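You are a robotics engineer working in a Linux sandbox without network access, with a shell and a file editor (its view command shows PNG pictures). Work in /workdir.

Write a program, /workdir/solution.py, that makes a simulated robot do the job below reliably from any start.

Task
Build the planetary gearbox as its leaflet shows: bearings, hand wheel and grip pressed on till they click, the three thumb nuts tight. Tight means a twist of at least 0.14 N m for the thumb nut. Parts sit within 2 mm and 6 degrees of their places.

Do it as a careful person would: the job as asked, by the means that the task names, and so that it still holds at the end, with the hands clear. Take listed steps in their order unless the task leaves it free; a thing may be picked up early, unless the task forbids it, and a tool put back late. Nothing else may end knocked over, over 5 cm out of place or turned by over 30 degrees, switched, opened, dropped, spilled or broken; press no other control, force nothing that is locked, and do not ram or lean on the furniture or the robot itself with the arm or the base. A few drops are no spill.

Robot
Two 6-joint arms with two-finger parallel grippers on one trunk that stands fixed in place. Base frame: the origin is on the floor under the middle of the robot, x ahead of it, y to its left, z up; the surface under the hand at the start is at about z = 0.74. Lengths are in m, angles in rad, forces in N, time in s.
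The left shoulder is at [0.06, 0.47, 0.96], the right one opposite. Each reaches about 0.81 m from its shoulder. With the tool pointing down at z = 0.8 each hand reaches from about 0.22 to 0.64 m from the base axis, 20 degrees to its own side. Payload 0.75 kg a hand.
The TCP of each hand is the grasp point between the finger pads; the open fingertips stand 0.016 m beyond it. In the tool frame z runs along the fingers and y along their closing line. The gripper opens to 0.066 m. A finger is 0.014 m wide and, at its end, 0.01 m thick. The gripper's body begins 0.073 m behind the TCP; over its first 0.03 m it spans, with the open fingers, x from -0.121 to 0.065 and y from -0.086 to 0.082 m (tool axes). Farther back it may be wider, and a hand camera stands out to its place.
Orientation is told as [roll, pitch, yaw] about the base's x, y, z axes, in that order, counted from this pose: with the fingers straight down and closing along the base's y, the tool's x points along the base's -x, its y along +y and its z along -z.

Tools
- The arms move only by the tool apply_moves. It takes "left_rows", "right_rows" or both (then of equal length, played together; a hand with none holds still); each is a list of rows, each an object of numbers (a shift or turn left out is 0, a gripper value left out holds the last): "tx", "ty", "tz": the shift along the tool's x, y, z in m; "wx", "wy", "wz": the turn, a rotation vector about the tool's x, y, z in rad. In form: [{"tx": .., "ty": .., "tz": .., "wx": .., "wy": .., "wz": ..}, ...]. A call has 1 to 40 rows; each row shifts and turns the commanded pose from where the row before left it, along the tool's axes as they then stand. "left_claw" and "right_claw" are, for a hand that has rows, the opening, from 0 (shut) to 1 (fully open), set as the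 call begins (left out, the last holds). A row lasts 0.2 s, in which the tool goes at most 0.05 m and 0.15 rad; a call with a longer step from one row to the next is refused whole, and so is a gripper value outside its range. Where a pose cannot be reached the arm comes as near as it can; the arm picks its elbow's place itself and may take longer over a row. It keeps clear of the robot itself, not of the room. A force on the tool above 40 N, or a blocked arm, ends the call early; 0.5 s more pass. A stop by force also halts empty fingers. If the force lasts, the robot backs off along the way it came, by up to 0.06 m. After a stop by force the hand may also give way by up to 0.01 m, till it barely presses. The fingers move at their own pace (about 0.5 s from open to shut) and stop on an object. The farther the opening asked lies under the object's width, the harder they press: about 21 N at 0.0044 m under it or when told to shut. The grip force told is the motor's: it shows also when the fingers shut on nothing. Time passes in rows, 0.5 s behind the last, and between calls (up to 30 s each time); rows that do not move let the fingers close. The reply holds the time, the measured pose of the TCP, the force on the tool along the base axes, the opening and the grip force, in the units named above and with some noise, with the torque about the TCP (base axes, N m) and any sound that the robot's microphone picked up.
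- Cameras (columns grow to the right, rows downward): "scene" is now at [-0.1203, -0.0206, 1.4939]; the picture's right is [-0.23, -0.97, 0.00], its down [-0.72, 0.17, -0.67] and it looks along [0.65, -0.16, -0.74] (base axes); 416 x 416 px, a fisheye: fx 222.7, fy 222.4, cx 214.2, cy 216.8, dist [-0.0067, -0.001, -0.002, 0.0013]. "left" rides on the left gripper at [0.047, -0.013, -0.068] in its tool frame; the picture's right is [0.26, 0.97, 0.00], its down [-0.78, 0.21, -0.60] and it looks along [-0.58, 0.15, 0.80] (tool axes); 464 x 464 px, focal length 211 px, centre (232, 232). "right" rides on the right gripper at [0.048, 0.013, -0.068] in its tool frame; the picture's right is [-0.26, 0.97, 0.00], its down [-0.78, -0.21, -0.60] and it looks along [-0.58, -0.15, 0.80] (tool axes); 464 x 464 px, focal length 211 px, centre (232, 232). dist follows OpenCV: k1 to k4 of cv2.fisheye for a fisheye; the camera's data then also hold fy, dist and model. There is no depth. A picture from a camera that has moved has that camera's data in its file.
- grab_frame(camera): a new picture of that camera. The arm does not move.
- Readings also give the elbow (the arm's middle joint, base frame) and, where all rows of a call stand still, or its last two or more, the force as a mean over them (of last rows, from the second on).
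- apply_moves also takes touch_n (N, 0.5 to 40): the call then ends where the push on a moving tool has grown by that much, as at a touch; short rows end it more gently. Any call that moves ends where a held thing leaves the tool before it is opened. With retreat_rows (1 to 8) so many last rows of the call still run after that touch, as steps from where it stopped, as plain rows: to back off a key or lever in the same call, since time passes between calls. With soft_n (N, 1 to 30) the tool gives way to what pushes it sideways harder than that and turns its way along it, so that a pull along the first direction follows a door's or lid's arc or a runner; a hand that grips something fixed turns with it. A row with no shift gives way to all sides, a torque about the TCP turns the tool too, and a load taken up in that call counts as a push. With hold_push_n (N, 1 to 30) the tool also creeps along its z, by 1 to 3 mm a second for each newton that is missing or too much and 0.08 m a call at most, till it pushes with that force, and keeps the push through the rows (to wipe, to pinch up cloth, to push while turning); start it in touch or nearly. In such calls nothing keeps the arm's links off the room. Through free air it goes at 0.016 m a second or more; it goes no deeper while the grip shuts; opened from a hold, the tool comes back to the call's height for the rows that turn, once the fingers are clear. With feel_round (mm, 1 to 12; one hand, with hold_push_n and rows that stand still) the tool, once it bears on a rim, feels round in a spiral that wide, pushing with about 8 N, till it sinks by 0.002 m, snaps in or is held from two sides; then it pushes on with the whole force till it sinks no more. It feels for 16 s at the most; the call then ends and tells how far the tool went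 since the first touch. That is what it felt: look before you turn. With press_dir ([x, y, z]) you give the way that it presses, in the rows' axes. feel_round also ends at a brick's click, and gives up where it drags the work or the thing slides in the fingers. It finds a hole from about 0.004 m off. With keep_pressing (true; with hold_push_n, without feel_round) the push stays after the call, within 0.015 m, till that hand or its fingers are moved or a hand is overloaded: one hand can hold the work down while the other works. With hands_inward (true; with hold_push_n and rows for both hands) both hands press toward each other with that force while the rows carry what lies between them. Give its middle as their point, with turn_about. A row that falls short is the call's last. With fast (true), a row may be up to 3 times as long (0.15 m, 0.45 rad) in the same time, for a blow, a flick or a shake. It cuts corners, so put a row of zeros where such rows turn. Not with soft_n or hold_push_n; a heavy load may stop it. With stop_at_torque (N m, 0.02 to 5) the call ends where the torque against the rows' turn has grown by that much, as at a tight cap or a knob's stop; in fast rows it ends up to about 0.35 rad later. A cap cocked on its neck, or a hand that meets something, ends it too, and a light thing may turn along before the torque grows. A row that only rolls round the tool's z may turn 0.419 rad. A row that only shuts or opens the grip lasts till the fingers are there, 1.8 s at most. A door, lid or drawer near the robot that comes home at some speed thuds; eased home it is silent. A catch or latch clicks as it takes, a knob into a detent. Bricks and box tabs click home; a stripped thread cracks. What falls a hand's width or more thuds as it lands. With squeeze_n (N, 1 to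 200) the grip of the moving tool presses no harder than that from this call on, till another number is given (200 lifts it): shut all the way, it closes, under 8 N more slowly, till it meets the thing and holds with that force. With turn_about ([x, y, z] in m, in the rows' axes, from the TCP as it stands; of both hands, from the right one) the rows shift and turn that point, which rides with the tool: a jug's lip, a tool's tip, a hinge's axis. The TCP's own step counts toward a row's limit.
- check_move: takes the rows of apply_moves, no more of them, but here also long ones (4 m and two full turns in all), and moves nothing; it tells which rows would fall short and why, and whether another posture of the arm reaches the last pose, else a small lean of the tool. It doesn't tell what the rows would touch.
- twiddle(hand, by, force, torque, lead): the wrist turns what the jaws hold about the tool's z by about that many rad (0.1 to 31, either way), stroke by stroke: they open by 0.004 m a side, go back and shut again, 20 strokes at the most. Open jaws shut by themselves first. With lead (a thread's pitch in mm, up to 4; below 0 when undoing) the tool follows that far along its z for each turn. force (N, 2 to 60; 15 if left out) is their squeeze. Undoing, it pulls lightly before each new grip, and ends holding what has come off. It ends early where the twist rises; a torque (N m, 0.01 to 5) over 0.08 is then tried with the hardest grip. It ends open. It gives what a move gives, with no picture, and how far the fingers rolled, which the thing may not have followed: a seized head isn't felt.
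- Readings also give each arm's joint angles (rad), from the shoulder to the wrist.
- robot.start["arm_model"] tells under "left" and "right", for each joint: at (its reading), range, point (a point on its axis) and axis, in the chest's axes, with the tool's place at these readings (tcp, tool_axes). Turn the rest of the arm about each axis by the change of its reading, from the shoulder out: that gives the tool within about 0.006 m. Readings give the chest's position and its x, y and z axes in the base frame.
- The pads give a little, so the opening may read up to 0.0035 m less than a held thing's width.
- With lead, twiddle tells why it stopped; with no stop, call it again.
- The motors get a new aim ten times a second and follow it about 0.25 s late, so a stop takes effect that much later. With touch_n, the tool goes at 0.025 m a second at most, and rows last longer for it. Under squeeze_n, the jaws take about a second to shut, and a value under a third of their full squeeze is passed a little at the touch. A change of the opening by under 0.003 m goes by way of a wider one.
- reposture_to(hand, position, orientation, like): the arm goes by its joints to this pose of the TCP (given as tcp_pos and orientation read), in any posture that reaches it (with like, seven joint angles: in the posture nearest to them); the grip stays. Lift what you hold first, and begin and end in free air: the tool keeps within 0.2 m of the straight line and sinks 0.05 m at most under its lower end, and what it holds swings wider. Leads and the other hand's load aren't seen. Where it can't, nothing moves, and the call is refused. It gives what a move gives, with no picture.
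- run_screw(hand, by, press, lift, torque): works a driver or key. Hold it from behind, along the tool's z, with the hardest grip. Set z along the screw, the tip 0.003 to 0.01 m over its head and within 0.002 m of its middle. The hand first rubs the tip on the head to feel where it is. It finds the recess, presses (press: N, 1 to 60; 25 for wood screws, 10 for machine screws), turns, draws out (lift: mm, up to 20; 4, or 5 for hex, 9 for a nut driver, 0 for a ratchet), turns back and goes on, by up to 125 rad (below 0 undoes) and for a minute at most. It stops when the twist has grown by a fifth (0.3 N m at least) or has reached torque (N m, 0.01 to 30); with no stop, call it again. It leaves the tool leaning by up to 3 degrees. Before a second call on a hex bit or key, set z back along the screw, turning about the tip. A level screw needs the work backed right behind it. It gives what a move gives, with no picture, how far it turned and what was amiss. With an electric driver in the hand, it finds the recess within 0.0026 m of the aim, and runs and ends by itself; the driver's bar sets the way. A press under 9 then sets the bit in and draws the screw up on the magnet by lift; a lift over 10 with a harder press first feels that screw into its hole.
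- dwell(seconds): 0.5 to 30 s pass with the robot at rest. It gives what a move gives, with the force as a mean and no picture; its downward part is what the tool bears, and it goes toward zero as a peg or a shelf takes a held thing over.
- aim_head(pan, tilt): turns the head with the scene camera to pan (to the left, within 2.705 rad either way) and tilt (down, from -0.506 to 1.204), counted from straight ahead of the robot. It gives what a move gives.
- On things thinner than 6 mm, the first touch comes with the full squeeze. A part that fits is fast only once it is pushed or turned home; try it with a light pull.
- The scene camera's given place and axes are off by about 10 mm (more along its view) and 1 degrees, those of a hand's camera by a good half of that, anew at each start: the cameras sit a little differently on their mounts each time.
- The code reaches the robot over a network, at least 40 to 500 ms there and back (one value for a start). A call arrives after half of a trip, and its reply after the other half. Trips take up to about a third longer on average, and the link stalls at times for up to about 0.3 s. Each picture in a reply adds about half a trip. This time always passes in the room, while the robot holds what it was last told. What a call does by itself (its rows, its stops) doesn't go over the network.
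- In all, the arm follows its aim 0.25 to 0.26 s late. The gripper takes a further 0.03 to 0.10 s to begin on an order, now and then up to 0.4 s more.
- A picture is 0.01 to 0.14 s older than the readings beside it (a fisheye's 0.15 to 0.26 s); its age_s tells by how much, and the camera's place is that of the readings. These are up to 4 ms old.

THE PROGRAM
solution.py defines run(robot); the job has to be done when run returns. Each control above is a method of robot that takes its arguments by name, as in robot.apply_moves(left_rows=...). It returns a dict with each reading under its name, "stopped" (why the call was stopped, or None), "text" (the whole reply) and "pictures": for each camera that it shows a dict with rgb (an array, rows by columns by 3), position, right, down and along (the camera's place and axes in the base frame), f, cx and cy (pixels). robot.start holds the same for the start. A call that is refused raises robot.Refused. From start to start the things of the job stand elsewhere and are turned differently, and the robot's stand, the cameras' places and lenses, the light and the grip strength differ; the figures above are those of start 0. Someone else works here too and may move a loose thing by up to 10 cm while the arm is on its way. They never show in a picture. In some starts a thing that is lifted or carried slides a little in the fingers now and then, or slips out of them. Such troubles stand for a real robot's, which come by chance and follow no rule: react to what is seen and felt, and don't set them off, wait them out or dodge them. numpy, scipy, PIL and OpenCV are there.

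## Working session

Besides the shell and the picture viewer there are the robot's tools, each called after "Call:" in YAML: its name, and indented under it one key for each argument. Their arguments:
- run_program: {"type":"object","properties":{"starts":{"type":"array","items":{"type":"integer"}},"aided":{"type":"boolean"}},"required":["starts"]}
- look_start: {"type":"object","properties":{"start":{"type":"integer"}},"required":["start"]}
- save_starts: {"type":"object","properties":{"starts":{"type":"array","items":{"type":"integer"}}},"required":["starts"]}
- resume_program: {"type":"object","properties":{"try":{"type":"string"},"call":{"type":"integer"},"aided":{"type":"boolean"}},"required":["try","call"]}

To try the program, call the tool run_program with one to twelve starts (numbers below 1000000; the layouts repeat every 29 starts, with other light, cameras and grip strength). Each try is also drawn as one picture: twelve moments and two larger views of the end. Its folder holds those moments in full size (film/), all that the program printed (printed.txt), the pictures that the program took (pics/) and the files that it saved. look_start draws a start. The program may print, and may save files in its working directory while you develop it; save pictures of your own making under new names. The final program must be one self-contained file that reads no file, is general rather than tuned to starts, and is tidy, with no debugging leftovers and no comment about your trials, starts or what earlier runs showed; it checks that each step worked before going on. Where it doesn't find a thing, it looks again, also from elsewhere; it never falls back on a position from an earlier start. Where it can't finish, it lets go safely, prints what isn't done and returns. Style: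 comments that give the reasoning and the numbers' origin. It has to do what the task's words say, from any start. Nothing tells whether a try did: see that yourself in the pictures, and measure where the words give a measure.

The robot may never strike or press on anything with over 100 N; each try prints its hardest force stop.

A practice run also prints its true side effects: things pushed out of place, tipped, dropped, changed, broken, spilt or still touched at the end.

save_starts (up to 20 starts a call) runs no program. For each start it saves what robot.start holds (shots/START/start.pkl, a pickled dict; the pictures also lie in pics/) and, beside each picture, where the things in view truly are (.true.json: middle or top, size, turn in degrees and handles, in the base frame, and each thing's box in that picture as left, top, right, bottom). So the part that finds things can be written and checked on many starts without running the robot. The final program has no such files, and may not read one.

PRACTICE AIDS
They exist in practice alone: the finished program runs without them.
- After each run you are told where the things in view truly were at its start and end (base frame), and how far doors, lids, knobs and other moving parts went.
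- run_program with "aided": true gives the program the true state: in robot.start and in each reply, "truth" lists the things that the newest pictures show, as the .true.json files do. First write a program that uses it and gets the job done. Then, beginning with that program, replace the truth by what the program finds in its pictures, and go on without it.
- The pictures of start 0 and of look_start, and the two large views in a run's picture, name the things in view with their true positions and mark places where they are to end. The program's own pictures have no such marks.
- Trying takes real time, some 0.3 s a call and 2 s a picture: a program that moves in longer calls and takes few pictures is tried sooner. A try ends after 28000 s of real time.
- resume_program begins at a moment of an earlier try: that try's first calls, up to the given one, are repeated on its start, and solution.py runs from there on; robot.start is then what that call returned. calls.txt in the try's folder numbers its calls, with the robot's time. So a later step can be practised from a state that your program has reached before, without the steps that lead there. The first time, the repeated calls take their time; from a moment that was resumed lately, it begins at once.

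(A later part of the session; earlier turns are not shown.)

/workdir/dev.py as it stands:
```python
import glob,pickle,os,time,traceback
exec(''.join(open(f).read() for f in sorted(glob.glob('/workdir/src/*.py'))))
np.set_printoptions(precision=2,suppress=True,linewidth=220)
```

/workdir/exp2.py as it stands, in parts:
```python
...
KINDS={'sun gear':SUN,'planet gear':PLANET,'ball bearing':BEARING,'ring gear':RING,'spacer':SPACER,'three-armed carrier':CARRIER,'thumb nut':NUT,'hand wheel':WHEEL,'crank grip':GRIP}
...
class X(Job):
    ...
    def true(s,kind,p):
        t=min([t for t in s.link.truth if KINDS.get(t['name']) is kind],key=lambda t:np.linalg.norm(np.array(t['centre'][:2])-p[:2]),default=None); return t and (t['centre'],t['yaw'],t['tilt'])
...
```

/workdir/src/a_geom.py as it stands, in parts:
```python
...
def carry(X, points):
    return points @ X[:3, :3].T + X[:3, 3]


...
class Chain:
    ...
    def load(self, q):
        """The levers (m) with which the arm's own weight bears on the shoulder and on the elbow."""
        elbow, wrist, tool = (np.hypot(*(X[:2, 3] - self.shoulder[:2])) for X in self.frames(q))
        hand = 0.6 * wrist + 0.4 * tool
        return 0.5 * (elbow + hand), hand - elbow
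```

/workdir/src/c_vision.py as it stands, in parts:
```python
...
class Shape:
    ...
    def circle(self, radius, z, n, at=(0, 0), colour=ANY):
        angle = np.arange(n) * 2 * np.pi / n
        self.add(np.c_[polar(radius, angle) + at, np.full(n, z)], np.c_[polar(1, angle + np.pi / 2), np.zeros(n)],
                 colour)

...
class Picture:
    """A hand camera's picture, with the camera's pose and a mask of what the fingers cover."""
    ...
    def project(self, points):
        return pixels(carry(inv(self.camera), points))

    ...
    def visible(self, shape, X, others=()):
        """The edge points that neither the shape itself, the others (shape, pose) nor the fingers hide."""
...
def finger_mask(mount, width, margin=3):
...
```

```bash
cd /workdir && cut -c1-330 runs/018_start29/out.txt
```

```text
[('gearbo', [0.337, 0.11, 0.778], 0), ('sun ge', [0.337, 0.11, 0.794], 0), ('planet', [0.305, 0.091, 0.767], 0), ('planet', [0.338, 0.148, 0.767], 0), ('planet', [0.37, 0.091, 0.767], 0), ('ball b', [0.338, 0.147, 0.772], 0), ('ball b', [0.37, 0.091, 0.772], 0), ('ball b', [0.305, 0.092, 0.772], 0)]
plan ring gear left pitch 0.0 cost 0.26
  held [  2.5 -61.2  17.6] w 0.0131 t 545.9
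338 ring try 0 phase [ 0.5  3.2 -0.4] off [ 0.3  0.2 24.2]
    sunk off [0.8 0.9] depth 6.8 tilt 3.9 F [2.2, -3.4, 3.4] ([0.338, 0.111, 0.773], -27.0, 2)
351 ring try 1 phase [ 1.7 -3.6  1. ] off [ 0.6  0.3 21.4]
    sunk off [1.7 0.1] depth 8.3 tilt 4.2 F [3.8, -3.7, 6.4] ([0.338, 0.111, 0.776], -25.0, 2)
358 ring try 2 phase [ 0.3  3.  -0.2] off [-0.3  0.6 23.5]
    sunk off [0.9 0.6] depth 4.7 tilt 0.2 F [2.8, -2.0, 3.7] ([0.338, 0.111, 0.779], -24.0, 2)
370 ring try 3 phase [ 1.5 -4.   0.7] off [-0.2  0.6 23.6]
    sunk off [ 0.7 -0.2] depth 4.7 tilt 0.6 F [2.4, -2.8, 4.9] ([0.338, 0.11, 0.778], -23.0, 2)
380 ring try 4 phase [3.4 3.7 2.1] off [ 0.1  0.4 26.4]
    sunk off [ 0.1 -0.7] depth 3.4 tilt 4.6 F [2.3, -3.5, 5.5] ([0.337, 0.111, 0.779], -22.0, 2)
    pressed off [ 0.8 -0.9] depth 11.8 tilt 5.1 F [0.8, 0.5, 11.5] ([0.337, 0.11, 0.77], -21.0, 2)
394 ring try 5 phase [-0.1  1.4 -0.4] off [-0.7 -0.  24.2]
    sunk off [ 0.8 -0.7] depth 4.9 tilt 1.4 F [2.2, -2.5, 6.8] ([0.338, 0.11, 0.772], -20.0, 4)
403 ring try 6 phase [ 0.6  2.6 -0. ] off [-0.4  0.  24.7]
    sunk off [ 0.3 -0.6] depth 3.5 tilt 0.9 F [2.1, -2.6, 8.5] ([0.338, 0.11, 0.772], -19.0, 5)
    pressed off [ 0.3 -0.3] depth 4.5 tilt 1.1 F [-0.9, -0.7, 8.2] ([0.338, 0.11, 0.772], -19.0, 4)
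421 ring try 7 phase [-0.3  3.1 -0.6] off [-0.   0.1 25.1]
    sunk off [ 0.3 -0.6] depth 4.8 tilt 0.8 F [1.3, -2.3, 8.3] ([0.338, 0.11, 0.772], -18.0, 4)
    down off [0.8 0.2] depth 12.7 tilt 1.4 F [0.3, -1.1, 8.5] ([0.338, 0.111, 0.767], -18.0, 0)
ring left ([0.334, 0.109, 0.792], -20.0, 22)
saved 428 t 736.3
plan ball bearing left pitch 0.2 cost 0.31
  held [ 4.5  0.  15.3] w 0.021 t 755.8
448 bearing try 0 0 off [-0.2 -0.2 50.7]
    sunk off [ 0.7 -0.7] depth 7.2 tilt 0.2 F [1.7, -2.5, 5.8] ([0.339, 0.148, 0.806], -110.0, 0)
462 bearing try 1 0 off [ 0.5 -1.  50.8]
    sunk off [ 1.3 -1.5] depth 2.1 tilt 0.4 F [-0.8, 0.9, 12.5] ([0.339, 0.148, 0.772], -74.0, 0)
  [465] apply_moves stopped in row 3 (left hand): it sank and bears again, or is held from two sides; the commanded pose is now the measured one ['the left tool went since the first touch: [-0.0006, 0.0005, -0.0322]', 'stopped in row 3 (left hand): it sank and bears again, or is held from two sides; the commanded pose is now the
    felt off [ 1.2 -1.3] depth 35.3 tilt 2.8 F [-1.1, 0.9, 0.9] ([0.339, 0.148, 0.779], -110.0, 5)
480 bearing try -1 0 off [-0.5  0.8 51. ]
    sunk off [ 2.7 -0.7] depth 0.3 tilt 0.3 F [3.8, -3.7, 12.9] ([0.342, 0.149, 0.812], -110.0, 1)
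  [483] apply_moves stopped in row 3 (left hand): it sank and bears again, or is held from two sides; the commanded pose is now the measured one ['the left tool went since the first touch: [0.0018, 0.0007, -0.0293]', 'stopped in row 3 (left hand): it sank and bears again, or is held from two sides; the commanded pose is now the 
    felt off [4.4 0.1] depth 31.6 tilt 1.3 F [0.0, 0.2, 1.2] ([0.336, 0.153, 0.772], -71.0, 0)
495 bearing try 0 1 off [ 1.1  0.4 51.4]
    sunk off [ 3.2 -1.5] depth 1.1 tilt 1.9 F [-0.2, 0.2, 6.1] ([0.336, 0.153, 0.772], -71.0, 0)
  [498] apply_moves stopped in row 3 (left hand): it sank and bears again, or is held from two sides; the commanded pose is now the measured one ['the left tool went since the first touch: [0.0019, -0.0014, -0.0198]', 'stopped in row 3 (left hand): it sank and bears again, or is held from two sides; the commanded pose is now the
    felt off [ 5.8 -4.4] depth 31.9 tilt 2.8 F [0.6, 1.1, 0.7] ([0.336, 0.153, 0.772], -71.0, 0)
508 bearing try 0 -1 off [-1.   0.9 51.8]
    sunk off [-0.2 -1. ] depth -6.1 tilt 11.2 F [0.1, 0.4, 16.7] ([0.338, 0.149, 0.819], -144.0, 93)
  [511] apply_moves None ['the left tool went since the first touch: [0.0004, 0.0002, -0.0013]']
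    felt off [-0.3 -0.2] depth -7.7 tilt 18.8 F [5.1, -7.5, 12.7] ([0.339, 0.149, 0.819], -154.0, 103)
  [517] apply_moves None ['left hand out of reach, approached as far as the arm can: row 4 (row 4: joint 2 at its end (1 is at the shoulder); short by 0.029 m and 0.0 rad)']
  [518] apply_moves None ['left hand out of reach, approached as far as the arm can: row 8 (row 8: joint 2 at its end (1 is at the shoulder); short by 0.007 m and 0.0 rad)']
([0.469, -0.072, 0.751], 174.0, 180)
saved 522 t 959.6
plan spacer left pitch 0.0 cost 0.19
  [523] apply_moves None ['left hand out of reach, approached as far as the arm can: row 5 (row 5: the arm is stretched; short by 0.028 m and 0.0 rad)']
  held [ 2.2  0.4 16.5] w 0.0127 t 979.1
    sunk off [ 0.4 -0.5] depth 6.4 tilt 1.0 F [1.5, -2.8, 5.4] ([0.336, 0.153, 0.811], 15.0, 0)
    down off [ 0.6 -0.6] depth 31.3 tilt 2.4 F [1.5, -2.1, 6.9] ([0.336, 0.153, 0.785], 15.0, 0)
left ([0.336, 0.153, 0.783], 14.0, 0)
plan spacer right pitch 0.2 cost 0.29
  held [ 2.8 -0.1 17.8] w 0.0125 t 1028.5
    sunk off [0.9 0.8] depth 5.6 tilt 1.0 F [-0.1, 3.2, 5.4] ([0.304, 0.096, 0.813], 120.0, 0)
    down off [0.8 0.3] depth 30.8 tilt 2.8 F [1.9, 5.3, 5.8] ([0.304, 0.096, 0.787], 120.0, 0)
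left ([0.304, 0.096, 0.783], 120.0, 0)
plan spacer left pitch 0.2 cost 0.31
  held [ 7.1 -3.3 20.6] w 0.0127 t 1084.0
    sunk off [-1.2  1.3] depth 5.1 tilt 3.0 F [1.3, -4.1, 5.0] ([0.372, 0.096, 0.816], 91.0, 8)
    down off [ 6.3 -8.1] depth 19.1 tilt 3.4 F [1.0, -1.0, 29.3] ([0.379, 0.087, 0.806], 58.0, 71)
left ([0.376, 0.087, 0.796], 39.0, 83)
saved 618 t 1137.4
plan carrier left pitch 0.4 cost 0.14
  held [24.2  0.3  9.8] w 0.0147 t 1161.9
    on shaft off [1.5 0.3] depth 7.2 tilt 0.8 F [1.3, -2.7, 5.5] ([0.33, 0.111, 0.826], 121.0, 0)
    over posts off [ 1.3 -0.3] depth 14.4 tilt 1.2 F [0.6, -3.5, 5.6] ([0.33, 0.111, 0.819], 121.0, 0)
    on posts off [ 0.9 -0.8] depth 20.2 tilt 1.1 F [-0.9, -0.8, 14.8] ([0.329, 0.11, 0.813], 121.0, 0)
  [647] apply_moves stopped in row 3 (left hand): it sank and bears again, or is held from two sides; the commanded pose is now the measured one ['the left tool went since the first touch: [-0.0005, 0.0004, -0.0173]', 'stopped in row 3 (left hand): it sank and bears again, or is held from two sides; the commanded pose is now the
    felt off [ 0.3 -0. ] depth 37.4 tilt 1.4 F [0.0, 1.9, 1.8] ([0.329, 0.111, 0.796], 121.0, 1)
    down off [0.3 0. ] depth 37.3 tilt 1.0 F [0.0, 1.9, 1.8] ([0.329, 0.111, 0.796], 121.0, 1)
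left ([0.329, 0.111, 0.796], 121.0, 1)
saved 652 t 1198.8
```

View /workdir/runs/018_start29/film.png

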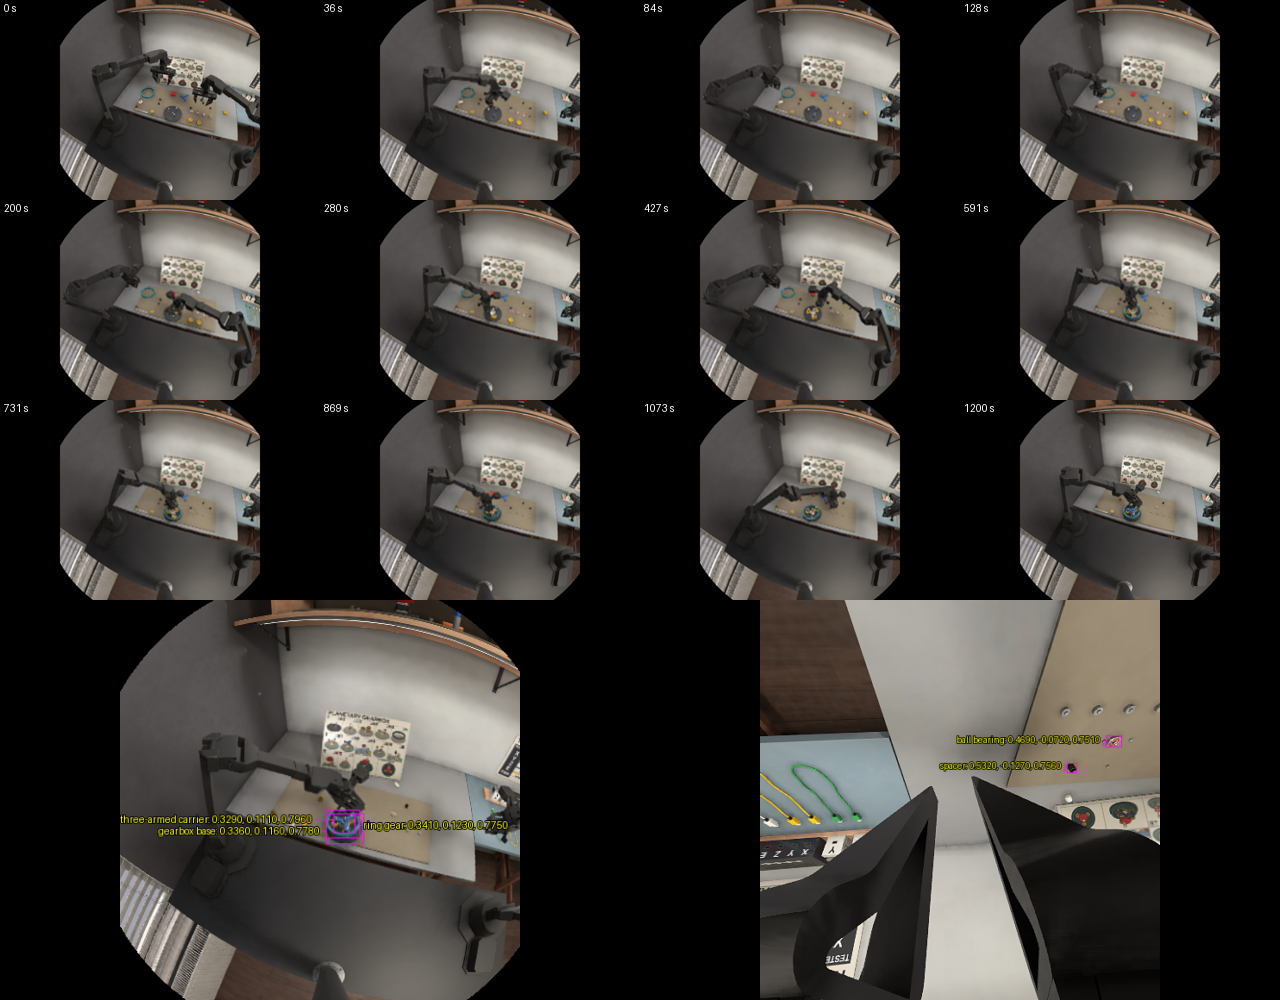

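```bash
cd /workdir && cat shots_view.py; cat tr.py; python3 - <<'E'
import pickle
s,t=pickle.load(open('runs/018_start29/log.pkl','rb'))
print([(x['n'],x['tag'][:4]) for x in s])
E
ls runs/018_start29; tail -5 runs/018_start29/calls.txt | cut -c1-200
```

```text
import sys,pickle,cv2,numpy as np,glob
# shots_view.py run cols size half n1 n2 ...  (call numbers; a:b ranges) crop around the finger tips, rotated
run=sorted(glob.glob('/workdir/runs/'+sys.argv[1]+'*'))[0]; cols,S,h=map(int,sys.argv[2:5])
shots=pickle.load(open(run+'/log.pkl','rb'))[0]; sel=[]
for a in sys.argv[5:]:
    lo,hi=(a.split(':')*2)[:2]; sel+=[s for s in shots if int(lo)<=s['n']<=int(hi)]
ims=[]
for s in sel:
    im=s['rgb'][...,::-1]
    if h<232: cy=max(h,150 if h>100 else 180); im=im[cy-h:cy+h,232-h:232+h]
    im=np.ascontiguousarray(cv2.resize((255*(im/255.)**.8).astype(np.uint8),(S,S),interpolation=cv2.INTER_CUBIC)[::-1,::-1]); cv2.putText(im,'%d %s %s'%(s['n'],s['side'][0],s['tag']),(3,12),0,.45,(0,255,0),1); ims.append(im)
while len(ims)%cols: ims.append(ims[0]*0)
cv2.imwrite('/workdir/v/a.png',np.vstack([np.hstack(ims[r:r+cols]) for r in range(0,len(ims),cols)]))
from dev import *
import sys
run=sorted(glob.glob('/workdir/runs/'+sys.argv[1]+'*'))[0]; shots,T=pickle.load(open(run+'/log.pkl','rb')); n0=int(sys.argv[2])
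for i,(n,k,r) in enumerate(T):
    if int(sys.argv[3])<=n0+i+1<=int(sys.argv[4]) and n!='grab_frame':
        s='left' if 'left_rows' in k or k.get('hand')=='left' else 'right'
        print(n0+i+1,n,s[0],len(k.get(s+'_rows',[])),{a:b for a,b in k.items() if 'rows' not in a and a not in('position','orientation','like','hand','press_dir')},r['time'],r[s+'_tcp_pos'],r[s+'_orientation'],r[s+'_ft_force'],r[s+'_grip_width'],[l for l in r['text'].split('\n') if not l.startswith(('left','right','time','chest','head','stops so'))])
[(316, 'ring'), (320, 'ring'), (324, 'ring'), (328, 'ring'), (333, 'ring'), (338, 'ring'), (340, 'ring'), (347, 'ring'), (351, 'ring'), (353, 'ring'), (358, 'ring'), (360, 'ring'), (366, 'ring'), (368, 'ring'), (370, 'ring'), (372, 'ring'), (376, 'ring'), (380, 'ring'), (382, 'ring'), (384, 'ring'), (390, 'ring'), (392, 'ring'), (394, 'ring'), (396, 'ring'), (401, 'ring'), (403, 'ring'), (405, 'ring'), (407, 'ring'), (414, 'ring'), (419, 'ring'), (421, 'ring'), (423, 'ring'), (425, 'ring'), (428, 'ring'), (432, 'ball'), (435, 'ball'), (439, 'ball'), (443, 'ball'), (448, 'ball'), (450, 'ball'), (457, 'ball'), (460, 'ball'), (464, 'ball'), (466, 'ball'), (473, 'ball'), (476, 'ball'), (482, 'ball'), (484, 'ball'), (490, 'ball'), (494, 'ball'), (497, 'ball'), (499, 'ball'), (504, 'ball'), (510, 'ball'), (512, 'ball'), (522, 'ball'), (526, 'spac'), (529, 'spac'), (533, 'spac'), (537, 'spac'), (539, 'spac'), (541, 'spac'), (544, 'spac'), (547, 'spac'), (553, 'spac'), (558, 'spac'), (562, 'spac'), (566, 'spac'), (569, 'spac'), (571, 'spac'), (573, 'spac'), (576, 'spac'), (582, 'spac'), (587, 'spac'), (591, 'spac'), (595, 'spac'), (600, 'spac'), (605, 'spac'), (610, 'spac'), (612, 'spac'), (615, 'spac'), (618, 'spac'), (622, 'carr'), (627, 'carr'), (631, 'carr'),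 (635, 'carr'), (640, 'carr'), (642, 'carr'), (644, 'carr'), (646, 'carr'), (648, 'carr'), (649, 'carr'), (652, 'carr')]
calls.txt
film
film.png
log.pkl
out.txt
pics
printed.txt
solution.py
state428.pkl
state522.pkl
state618.pkl
state652.pkl
648 1194.7 s grab_frame
649 1195.3 s grab_frame
650 1197.2 s apply_moves
651 1198.8 s apply_moves
652 1199.2 s grab_frame
```

```bash
cd /workdir && python3 shots_view.py 018 3 420 150 338 340 382 384 405 421 423 425 428 && python3 tr.py 018 312 420 428 | cut -c1-220
```

```text
420 apply_moves l 10 {} 728.2 [0.3778, 0.1512, 0.8023] [0.148, -0.033, -0.722] [1.3, -4.6, 6.0] 0.0127 []
422 apply_moves l 6 {} 730.8 [0.3778, 0.1497, 0.7862] [0.147, -0.037, -0.726] [1.3, -2.3, 8.3] 0.0129 []
424 apply_moves l 2 {} 732.7 [0.3777, 0.1506, 0.777] [0.147, -0.035, -0.724] [0.3, -1.1, 8.5] 0.0138 []
426 apply_moves l 2 {'left_claw': 0.3181818181818182} 734.6 [0.3801, 0.1527, 0.7773] [0.148, -0.037, -0.722] [2.8, -0.4, 12.5] 0.0201 []
427 apply_moves l 4 {} 736.3 [0.3728, 0.1482, 0.8291] [0.141, -0.027, -0.717] [-5.8, -3.2, -13.9] 0.022 []
```

View /workdir/v/a.png

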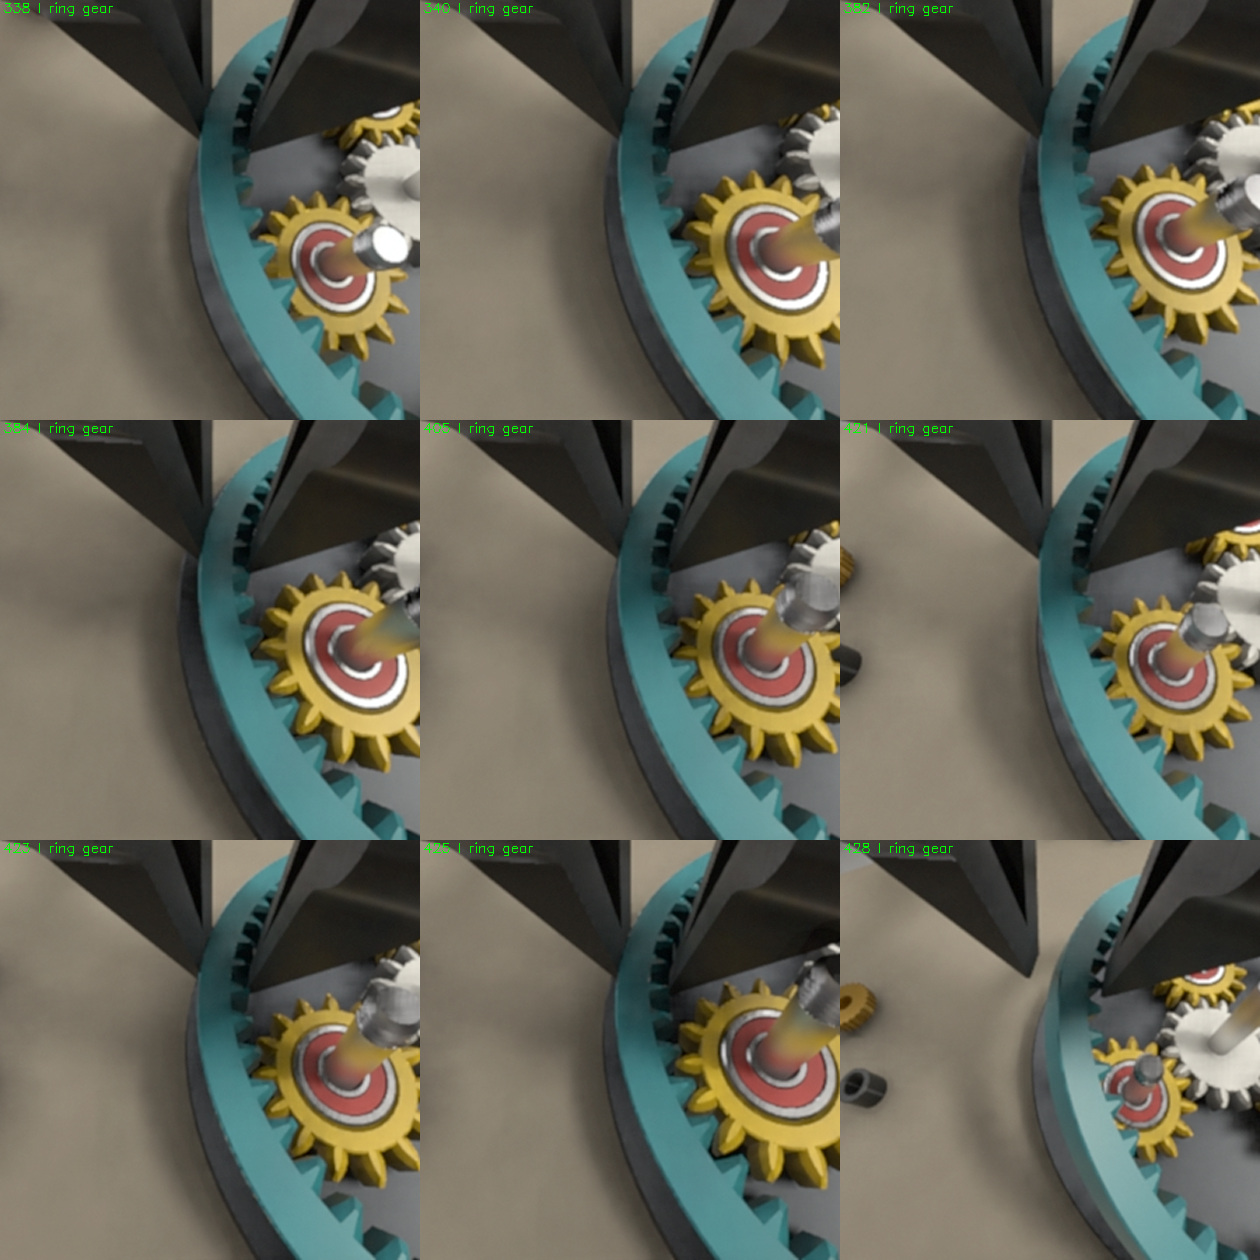

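```bash
cd /workdir && cat ev.py; cat > ov.py <<'E'
# ov.py run cols size half n|a:b ... : overlay of held part (as estimated after the shot) and base
from exp2 import *
run=sorted(glob.glob('/workdir/runs/'+sys.argv[1]+'*'))[0]; cols,S,h=map(int,sys.argv[2:5])
shots=pickle.load(open(run+'/log.pkl','rb'))[0]; by={k.name:k for k in KINDS.values()}; ims=[]
for a in sys.argv[5:]:
    lo,hi=(a.split(':')*2)[:2]
    for i,s in enumerate(shots):
        if not int(lo)<=s['n']<=int(hi): continue
        nx=shots[min(i+1,len(shots)-1)]; p=Picture(s['rgb'],s['camera'],finger_mask(s['mount'],s['width']))
        cy=max(h,150 if h>100 else 185); k=S/(2*h)
        im=cv2.resize((255*(s['rgb'][cy-h:cy+h,232-h:232+h,::-1]/255.)**.6).astype(np.uint8),(S,S),interpolation=cv2.INTER_CUBIC)
        if s['held'] and nx['held']:
            K=by[nx['held'][0]]; P=s['tool']@nx['held'][1]; pts=p.visible(K.shape,P)[0]
            for u,v in p.project(carry(P,pts)): cv2.circle(im,(int((u+.5-232+h)*k),int((v+.5-cy+h)*k)),1,(0,255,0),-1)
        im=np.ascontiguousarray(im[::-1,::-1]); cv2.putText(im,'%d %s %s'%(s['n'],s['side'][0],s['tag']),(3,12),0,.45,(0,255,0),1); ims.append(im)
while len(ims)%cols: ims.append(ims[0]*0)
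cv2.imwrite('/workdir/v/a.png',np.vstack([np.hstack(ims[r:r+cols]) for r in range(0,len(ims),cols)]))
E
python3 ov.py 018 4 320 60 533 537 541 544 566 569 573 576 587 591 595 600 605 610 612 615
```

```text
import numpy as np,cv2
def grads(rgb):
    im=cv2.GaussianBlur(rgb.astype(np.float32),(0,0),0.6)
    return im,cv2.Scharr(im,-1,1,0)/32,cv2.Scharr(im,-1,0,1)/32
def samp(im,uv):
    uv=uv.astype(np.float32); return cv2.remap(im,uv[...,0],uv[...,1],cv2.INTER_LINEAR,borderMode=cv2.BORDER_CONSTANT)
def find(G,uv,n,L,sig,w=None,floor=2.5,cap=12):
    s=np.arange(-L-1,L+1.1,0.5)
    P=uv[:,None]+s[None,:,None]*n[:,None]
    d=samp(G[1],P)*n[:,None,:1]+samp(G[2],P)*n[:,None,1:]
    m=np.sqrt((d*d).mean(2)) if w is None else np.maximum(d@w,0)
    pk=(m[:,1:-1]>=m[:,:-2])&(m[:,1:-1]>m[:,2:])&(m[:,1:-1]>floor)
    sc=pk*m[:,1:-1]/(m[:,1:-1]+cap)*np.exp(-0.5*(s[1:-1]/sig)**2)
    k=sc.argmax(1)+1; i=np.arange(len(k))
    k=np.clip(k,2,len(s)-3)
    a,b,c=m[i,k-2],m[i,k],m[i,k+2]
    off=s[k]+np.clip(0.5*(a-c)/np.minimum(a-2*b+c,-1e-6),-.6,.6)
    return off,np.where(sc.max(1)>0,b/(b+cap),0)
def overlay(rgb,pts,box=None,S=3,gam=0.7,cols=None):
    x0,y0,x1,y1=box or (0,0,464,464)
    im=(255*(rgb/255.)**gam).astype(np.uint8)[...,::-1]
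    im=cv2.copyMakeBorder(im,300,300,300,300,0)[300+y0:300+y1,300+x0:300+x1]
    im=cv2.resize(im,None,fx=S,fy=S,interpolation=cv2.INTER_CUBIC)
    for i,P in enumerate(pts):
        for u,v in P:
            x,y=(u-x0+.5)*S-.5,(v-y0+.5)*S-.5
            if abs(x)<5000 and abs(y)<5000: cv2.circle(im,(int(x*16),int(y*16)),12,(cols or [(0,255,0),(255,0,255),(0,0,255),(255,255,0),(0,255,255)])[i%5],-1,16,4)
    return im
```

View /workdir/v/a.png

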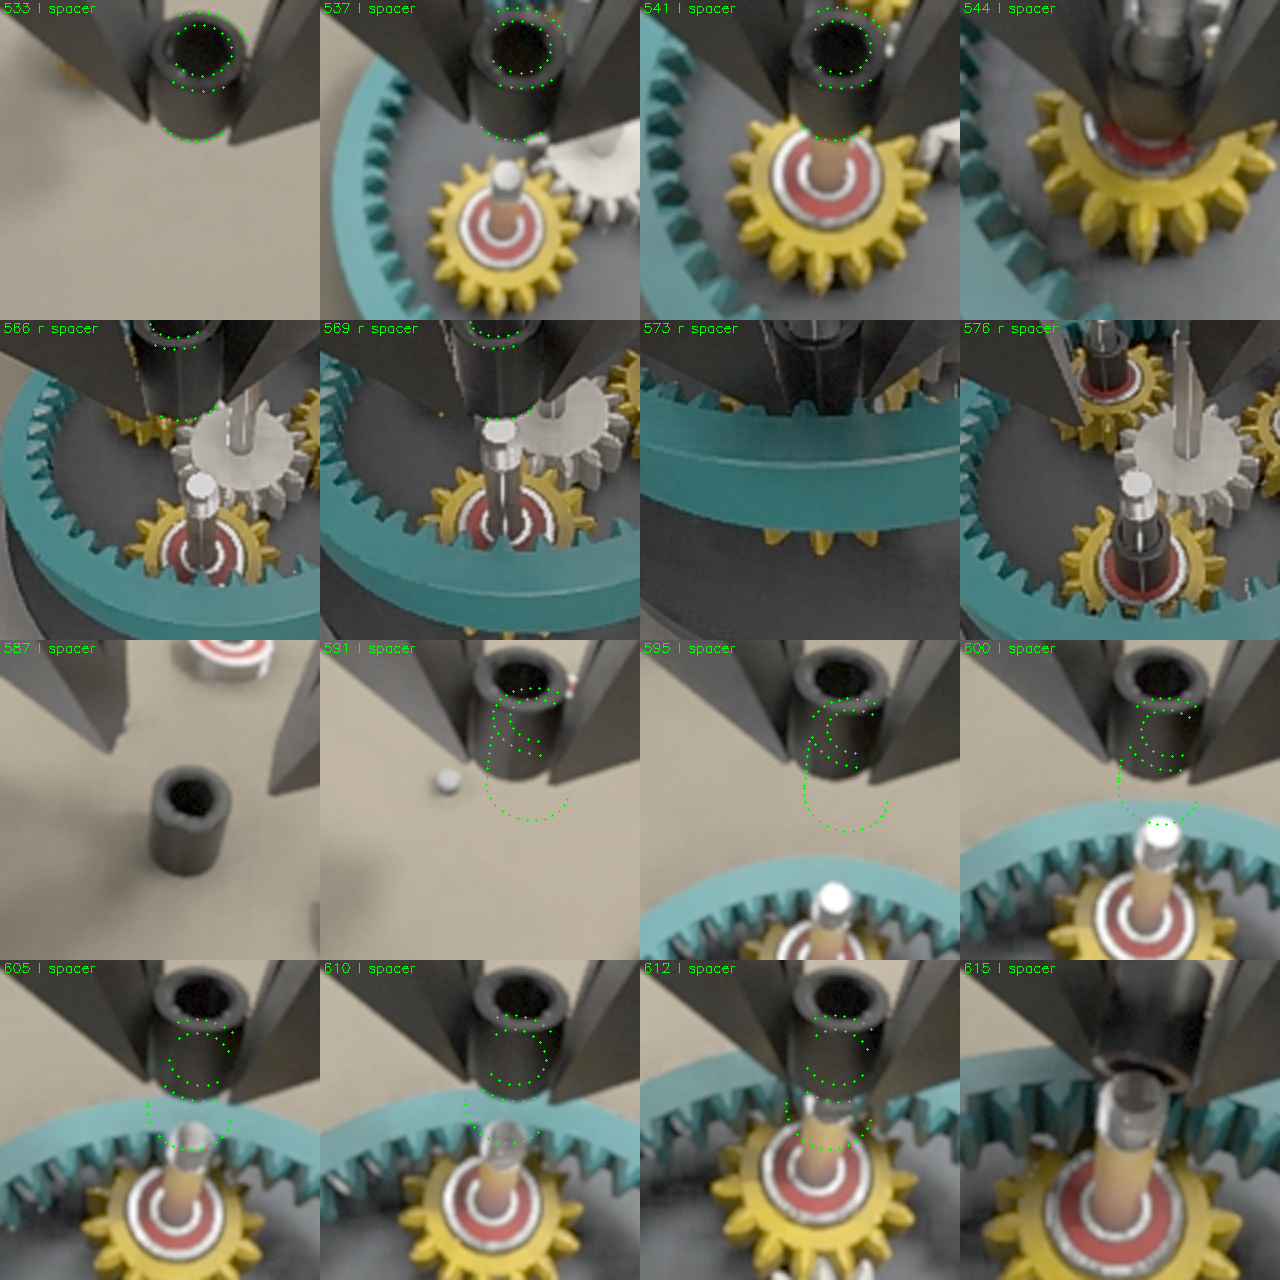

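```bash
cd /workdir && ls -l --time-style=full-iso runs/018_start29 | cut -c30- ; ls -l --time-style=full-iso runs/018_start29/pics | awk '{print $7,$9}' | grep png | cut -c1-8,19- | awk 'NR%6==1' | tr '\n' ' '; ls -l --time-style=full-iso runs/017_start29 | cut -c30-; cat runs/017_start29/solution.py; sed -n '/def calib/,/^    def [a-z]*(/p' exp.py
```

```text
5358 1970-01-01 00:00:00.000000000 +0000 calls.txt
4096 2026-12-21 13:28:57.079990081 +0000 film
9631 1970-01-01 00:00:00.000000000 +0000 film.png
1121 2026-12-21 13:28:11.151990081 +0000 log.pkl
6775 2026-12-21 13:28:11.057350200 +0000 out.txt
2288 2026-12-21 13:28:11.003969771 +0000 pics
   0 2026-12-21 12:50:23.720645912 +0000 printed.txt
3383 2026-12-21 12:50:23.041140470 +0000 solution.py
5341 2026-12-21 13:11:51.630960307 +0000 state428.pkl
5341 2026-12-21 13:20:39.666444827 +0000 state522.pkl
5341 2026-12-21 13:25:54.599888733 +0000 state618.pkl
5341 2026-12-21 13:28:11.057350200 +0000 state652.pkl
00:00:00 358_left.png 00:00:00 386_left.png 00:00:00 409_left.png 00:00:00 430_left.png 00:00:00 447_left.png 00:00:00 471_left.png 00:00:00 488_left.png 00:00:00 514_left.png 00:00:00 540_left.png 00:00:00 567_left.png 00:00:00 595_left.png 00:00:00 617_right.png 00:00:00 635_right.png 00:00:00 665_left.png 00:00:00 688_left.png 00:00:00 707_left.png 
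8805 1970-01-01 00:00:00.000000000 +0000 calls.txt
4096 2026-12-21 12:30:54.463990081 +0000 film
4271 1970-01-01 00:00:00.000000000 +0000 film.png
2519 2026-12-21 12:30:25.943990081 +0000 log.pkl
3274 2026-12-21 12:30:25.831990081 +0000 out.txt
2288 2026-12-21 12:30:23.691631728 +0000 pics
   0 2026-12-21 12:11:59.368431712 +0000 printed.txt
6799 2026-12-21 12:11:58.722290653 +0000 solution.py
4579 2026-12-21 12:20:05.089686870 +0000 state199.pkl
4583 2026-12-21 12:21:53.171589760 +0000 state236.pkl
4588 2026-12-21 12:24:36.924306187 +0000 state275.pkl
4592 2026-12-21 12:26:50.515682491 +0000 state312.pkl
4592 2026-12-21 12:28:23.674906646 +0000 state344.pkl
4596 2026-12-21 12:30:23.711424511 +0000 state381.pkl
import sys; sys.path.insert(0,'/workdir')
from exp import *
VAR=int(os.getcwd().split('start')[-1])//29
def view(a,p,d,dp=0,dy=0):
    for pitch in np.arange(dp,1,.05):
        X=hand_pose([0,0,0],heading(np.array(p[:2])-a.shoulder[:2])+dy,pitch); ray=np.array([0,-.48,1]); ray/=np.linalg.norm(ray)
        X[:3,3]=np.array(p)-carry(X@a.mount,ray*d)
        if a.reaches(X,.35): return X
def servo(e,a,t,H,Y,P,top,tag,centre=lambda u:np.array(u['centre'][:2])):
    X=carry_to(e,a,t,H,Y,P,top,tag=tag)
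    for k in range(2):
        u=e.near(t['name'],P[:3,3]); b=e.near('gearbox base',P[:3,3]); d=P[:2,3]-centre(u)+(np.array(b['centre'][:2])-e.B[:2,3] if b else 0)
        if np.linalg.norm(d)<.0012 or np.linalg.norm(d)>.01: break
        X[:2,3]=a.tool[:2,3]+d; a.arrive(raised(X,top+.011-P[2,3])); e.show(a,t['name'],P[:3,3],tag+' again')
    return X
def of(e,name): return [t for t in e.T if t['name']==name and not t.get('done')]
def put(e,t,kind,free,top,low,w_open,force=4,lift=0):
    a,X,Y,P,w=plan(e,t,kind,[raised(f,lift) for f in free]); P=raised(P,-lift); use(e,a)
    free[:]=[f for f in free if np.linalg.norm(f-P)>.001]
    H=pick(e,a,t,X,w,kind); X=servo(e,a,t,H,Y,P,top,kind); a.lower(X[2,3]+top-P[2,3]+.002); e.push(a,3,5); e.show(a,t['name'],P[:3,3],'on post')
    if low: a.lower(X[2,3]+low)
    t['done']=1; return a,X,P
def bearing(e,t,free,top):
    a,X,P=put(e,t,'bearing',free,top,.011,0,lift=.007); e.show(a,'bearing',P[:3,3],'down')
    snap_in(e,a,t,P,X,P[2,3]+.0095,.028,10); leave(e,a,t,P,.02,'bearing'); e.save()
def spacer(e,t,free,top):
    a,X,P=put(e,t,'spacer',free,top,.004,0); e.push(a,3,4); leave(e,a,t,P,.022,'spacer'); e.save()
@guard
def run(robot,box):
    e=Exp(robot); box.append(e); e.calib()
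    for a,ys in((e.L,(.42,.15)),(e.R,(-.08,-.32))):
        for x,y in((.36,ys[0]),(.58,ys[0]),(.58,ys[1]),(.36,ys[1])):
            a.follow([view(a,[x,y,.75],.28)]); e.pic(a,'survey'); merge(e)
        e.park(a)
    print([(t['name'][:8],t['centre']) for t in e.T]); mid=lambda z:[raised(shift(*e.B[:3,3]),z)]
    t=of(e,'sun gear')[0]; a,X,P=put(e,t,'sun',mid(.012),.768,0,0); e.push(a,4,5); leave(e,a,t,P,.02,'sun')
    free=posts(e,.012)
    for t in sorted(of(e,'planet gear'),key=lambda t:t['centre'][1]):
        a,X,P=put(e,t,'planet',free,.809,.016,0); e.push(a,4,8); leave(e,a,t,P,.05,'planet')
    e.save(); free=posts(e,.019)
    for t in sorted(of(e,'ball bearing'),key=lambda t:t['centre'][1])[:3]: bearing(e,t,free,.809)
    a=e.L; t=of(e,'ring gear')[0]; use(e,a)
    G=shift(y=.061)@hold([0,0,.008],0,0,.002); X=tpose(t)@turn(2,e.az(a,t['centre']))@G
    H=pick(e,a,t,X,.03,'ring'); H=inv(a.tool)@tpose(e.near('ring gear',np.array(t['centre'])))
    P=mid(.012)[0]; yaws=heading(e.B[:,0])+np.pi/3+np.arange(3)*2*np.pi/3-np.pi/2; yaw=min(yaws,key=lambda y:abs(wrap(y-e.az(a,P[:3,3])))); Y=P@turn(2,yaw)@G
    X=servo(e,a,t,H,Y,P,.774,'ring'); a.lower(X[2,3]+.016); e.push(a,3,10); e.show(a,'ring gear',P[:3,3],'pushed'); leave(e,a,t,P,.025,'ring'); e.save()
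    free=posts(e,.0275)
    for t in sorted(of(e,'spacer'),key=lambda t:t['centre'][1])[:3]: spacer(e,t,free,.809)
    # carrier, by an arm
    a=e.L; use(e,a); t=of(e,'three-armed carrier')[0]; C=tpose(t)@turn(2,np.radians(t['yaw']+90))@shift(x=-.0094)
    a.travel(view(a,C[:3,3],.15),.93,.066); f=e.pic(a,'carrier').fit(SH['three'],C,weights(.005,.005,.05,.003,.003,.001)); print('carrier fit',gap(f.pose,C)*1e3,f.share); C=f.pose; P=raised(e.B,.0435); out=[]
    for pitch in(.1,.2,.3,.4,.5):
        for flip in(0,np.pi):
            G=hold([.022,0,.006],flip,pitch,.002)
            for i in range(3):
                for j in range(3):
                    X,Y=C@turn(2,i*2*np.pi/3)@G,P@turn(2,j*2*np.pi/3)@G
                    if all(a.reaches(raised(Z,h),.3) for Z in(X,Y) for h in(0,.06)): out.append((pitch+.1*abs(a.aim(X)[5])+.1*abs(a.aim(Y)[5])+.3*(flip==0),X,Y,C@turn(2,i*2*np.pi/3),P@turn(2,j*2*np.pi/3),flip,pitch))
    _,X,Y,C,P,flip,pitch=min(out,key=lambda o:o[0]); print('carrier',flip,pitch,a.aim(X),a.aim(Y))
    pick(e,a,t,X,.03,'carrier'); f=e.pic(a,'carrier held').fit(SH['three'],a.tool@inv(X)@C,weights(.05,.05,.03,.002,.002,.002)); H=inv(a.tool)@f.pose; print('in hand',gap(H,inv(X)@C)*1e3,f.share)
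    Y=P@inv(H); X=carry_to(e,a,t,H,Y,P,.828,tag='carrier'); a.lower(X[2,3]+.8095-P[2,3]+.008); e.show(a,'three',P[:3,3],'over posts'); a.lower(X[2,3]+.8095-P[2,3]+.002); e.push(a,4,10); e.show(a,'three',P[:3,3],'pushed'); e.push(a,4,5); leave(e,a,t,P,.024,'carrier'); t['done']=1; t['foot_top_z']=[.79,.8015]; e.save()
    bearing(e,of(e,'ball bearing')[0],mid(.0465),.828)
    free=posts(e,.0535)
    for k,t in enumerate(sorted(of(e,'thumb nut'),key=lambda t:t['centre'][1])):
        PAD[0]=0; a,X,Y,P,w=plan(e,t,'nut',free,pitches=[0]); PAD[0]=.003; use(e,a); free=[f for f in free if f is not P]
        H=pick(e,a,t,X,w,'nut'); X=servo(e,a,t,H,Y,P,.809,'nut'); a.lower(X[2,3]+.809-P[2,3]+.002); e.push(a,3,5); e.show(a,'nut',P[:3,3],'on post')
        for n in range(5):
            r=a.act('twiddle',hand=a.side,by=[12.,31.,31.][k],force=15,torque=[.2,.3,.17][VAR%3],lead=1.25); print('twiddle',r['time'],r['stopped'],[l for l in r['text'].split('\n') if not l.startswith(('left','right','time','chest','head','stops so'))]); u=e.show(a,'nut',P[:3,3],'twiddled'); print('   base',e.near('gearbox base',P[:3,3]))
            if r['stopped'] or u['centre'][2]<.8092: break
        leave(e,a,t,P,.034,'nut'); t['done']=1; e.save()
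    spacer(e,of(e,'spacer')[0],mid(.0545),.828)
    t=of(e,'hand wheel')[0]; a=e.L; use(e,a); a.travel(view(a,t['centre'],.13),.93,.066); e.pic(a,'wheel'); a.follow([view(a,t['centre'],.13,.3,.5)]); p=e.pic(a,'wheel')
    F=[p.fit(SH['wheel'],tpose(t)@turn(2,np.radians(t['yaw'])+k*np.pi/2),weights(.005,.005,.05,.003,.003,.001)) for k in range(4)]; print('wheel',[f.share for f in F]); W=max(F,key=lambda f:f.share).pose
    a.travel(view(a,[*e.B[:2,3],.828],.11),.93); e.pic(a,'top'); u=e.near('sun',e.B[:3,3]); print(u); e.save(); out=[]
    for pitch in(0,.1,.2,.3):
        for i in range(2):
            for j in range(4):
                G=hold([0,0,.006],i*np.pi,pitch,.002); P=raised(shift(*e.B[:3,3]),.0705)@turn(2,np.radians(u['yaw'])+j*np.pi/2); X,Y=W@G,P@G
                if all(a.reaches(raised(Z,h),.3) for Z in(X,Y) for h in(0,.06)): out.append((pitch+.1*abs(a.aim(X)[5])+.1*abs(a.aim(Y)[5]),X,Y,P))
    _,X,Y,P=min(out,key=lambda o:o[0]); H=pick(e,a,t,X,.066,'wheel'); X=servo(e,a,t,H,Y,P,.828,'wheel'); a.lower(X[2,3]+.828-P[2,3]+.002)
    for f in(3,6,10,15,20):
        r=e.push(a,f,6); e.show(a,'wheel',P[:3,3],'pushed'); print(e.near('sun',e.B[:3,3]))
        if 'heard' in r['text']: break
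    leave(e,a,t,P,.066,'wheel'); e.save(); a.travel(view(a,[*e.B[:2,3],.828],.12,.4),.93); e.pic(a,'top')
    def calib(s):
        b=[t for t in s.T if t['name']=='gearbox base'][0]; B=shift(*b['centre'][:2],MAT)@turn(2,np.radians(b['yaw']+90)); F=[];V=[]
        s.park(s.R)
        for a in s.arms:
            Q=[]
            for dy,dp,roll,d in[(0,0,-1.1,.2),(-.5,.3,-.5,.17),(0,.5,0,.24),(0,0,0,.17),(.5,.3,.5,.22),(0,0,1.1,.18),(.3,.15,-.3,.26),(-.3,.1,.6,.2)]:
                for pitch in np.arange(0,1,.05):
                    X=hand_pose([0,0,0],s.az(a,B[:3,3])+dy,pitch)@turn(2,roll); ray=np.array([0,-.48,1]); ray/=np.linalg.norm(ray)
                    X[:3,3]=B[:3,3]+[0,0,.02]-carry(X@a.mount,ray*d)
                    if pitch>=dp and a.reaches(X,.35): break
                X[2,3]=max(X[2,3],.85); a.follow([X]); s.link.call('dwell',seconds=.5); Q.append((s.pic(a,'cal').rgb,a.joints)); merge(s)
            f=sight_fingers(np.mean([r for r,q in Q],0),a.mount,a.width); F.append((a.mount,f)); a.mount=inv(f.pose)@a.mount; V+=[(a,r,q) for r,q in Q]; s.park(a)
        for sweep in(.14,0):
            S=[]
            for a,r,q in V:
                pic=a.picture(r,q,.066); f=sight_base(pic,s.sh,B,sweep) if sweep else pic.fit(s.sh,B2,weights(.015,.015,.015,.005,.005,.005),(5,4,3,2,2))
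                if f.share>.6:S.append((a,q,pic.camera,f))
            B2,r=calibrate(s.arms,F,S,B,.0002); print('cal',len(S),gap(B2,B)*1e3,r)
        s.B=B2
        for a in s.arms: print(a.offsets*1e3,a.sag*1e3)
    def push(s,a,f,n=5,**k):
```

```bash
cd /workdir && python3 - <<'E'
import pickle,cv2,numpy as np
s=pickle.load(open('runs/017_start58/log.pkl','rb'))[0]
ims=[np.ascontiguousarray(cv2.resize(x['rgb'][::-1,::-1,::-1],(330,330),interpolation=cv2.INTER_AREA)) for x in s if x['tag']=='survey']
cv2.imwrite('v/a.png',np.vstack([np.hstack(ims[:4]),np.hstack(ims[4:])]))
import glob,json
for n in range(20):
    T={}
    for f in glob.glob(f'shots/{n}/pics/*.true.json'):
        j=json.load(open(f)); j=j if isinstance(j,list) else j.get('things',j)
        for t in j: T[(t['name'],tuple(t['centre']))]=t
    print(n,len(T),[(t['name'][:6],t['tilt']) for t in T.values() if t.get('tilt',0)>3])
E
```

```text
0 16 []
1 16 [('planet', 14), ('planet', 20)]
2 16 [('sun ge', 17)]
3 16 [('sun ge', 20), ('planet', 22), ('planet', 16)]
4 16 [('planet', 16), ('planet', 23), ('spacer', 90)]
5 16 [('planet', 20), ('spacer', 90)]
6 16 [('planet', 17), ('planet', 17), ('planet', 20)]
7 16 [('planet', 15)]
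8 16 [('planet', 15), ('planet', 15)]
9 16 [('planet', 18), ('spacer', 90)]
10 16 [('sun ge', 23), ('planet', 17)]
11 16 [('sun ge', 21)]
12 16 [('sun ge', 19), ('planet', 17)]
13 16 [('planet', 21)]
14 16 [('thumb ', 90)]
15 16 [('planet', 23), ('thumb ', 10)]
16 16 [('sun ge', 20)]
17 16 [('spacer', 90)]
18 16 [('planet', 16)]
19 16 [('planet', 22)]
```

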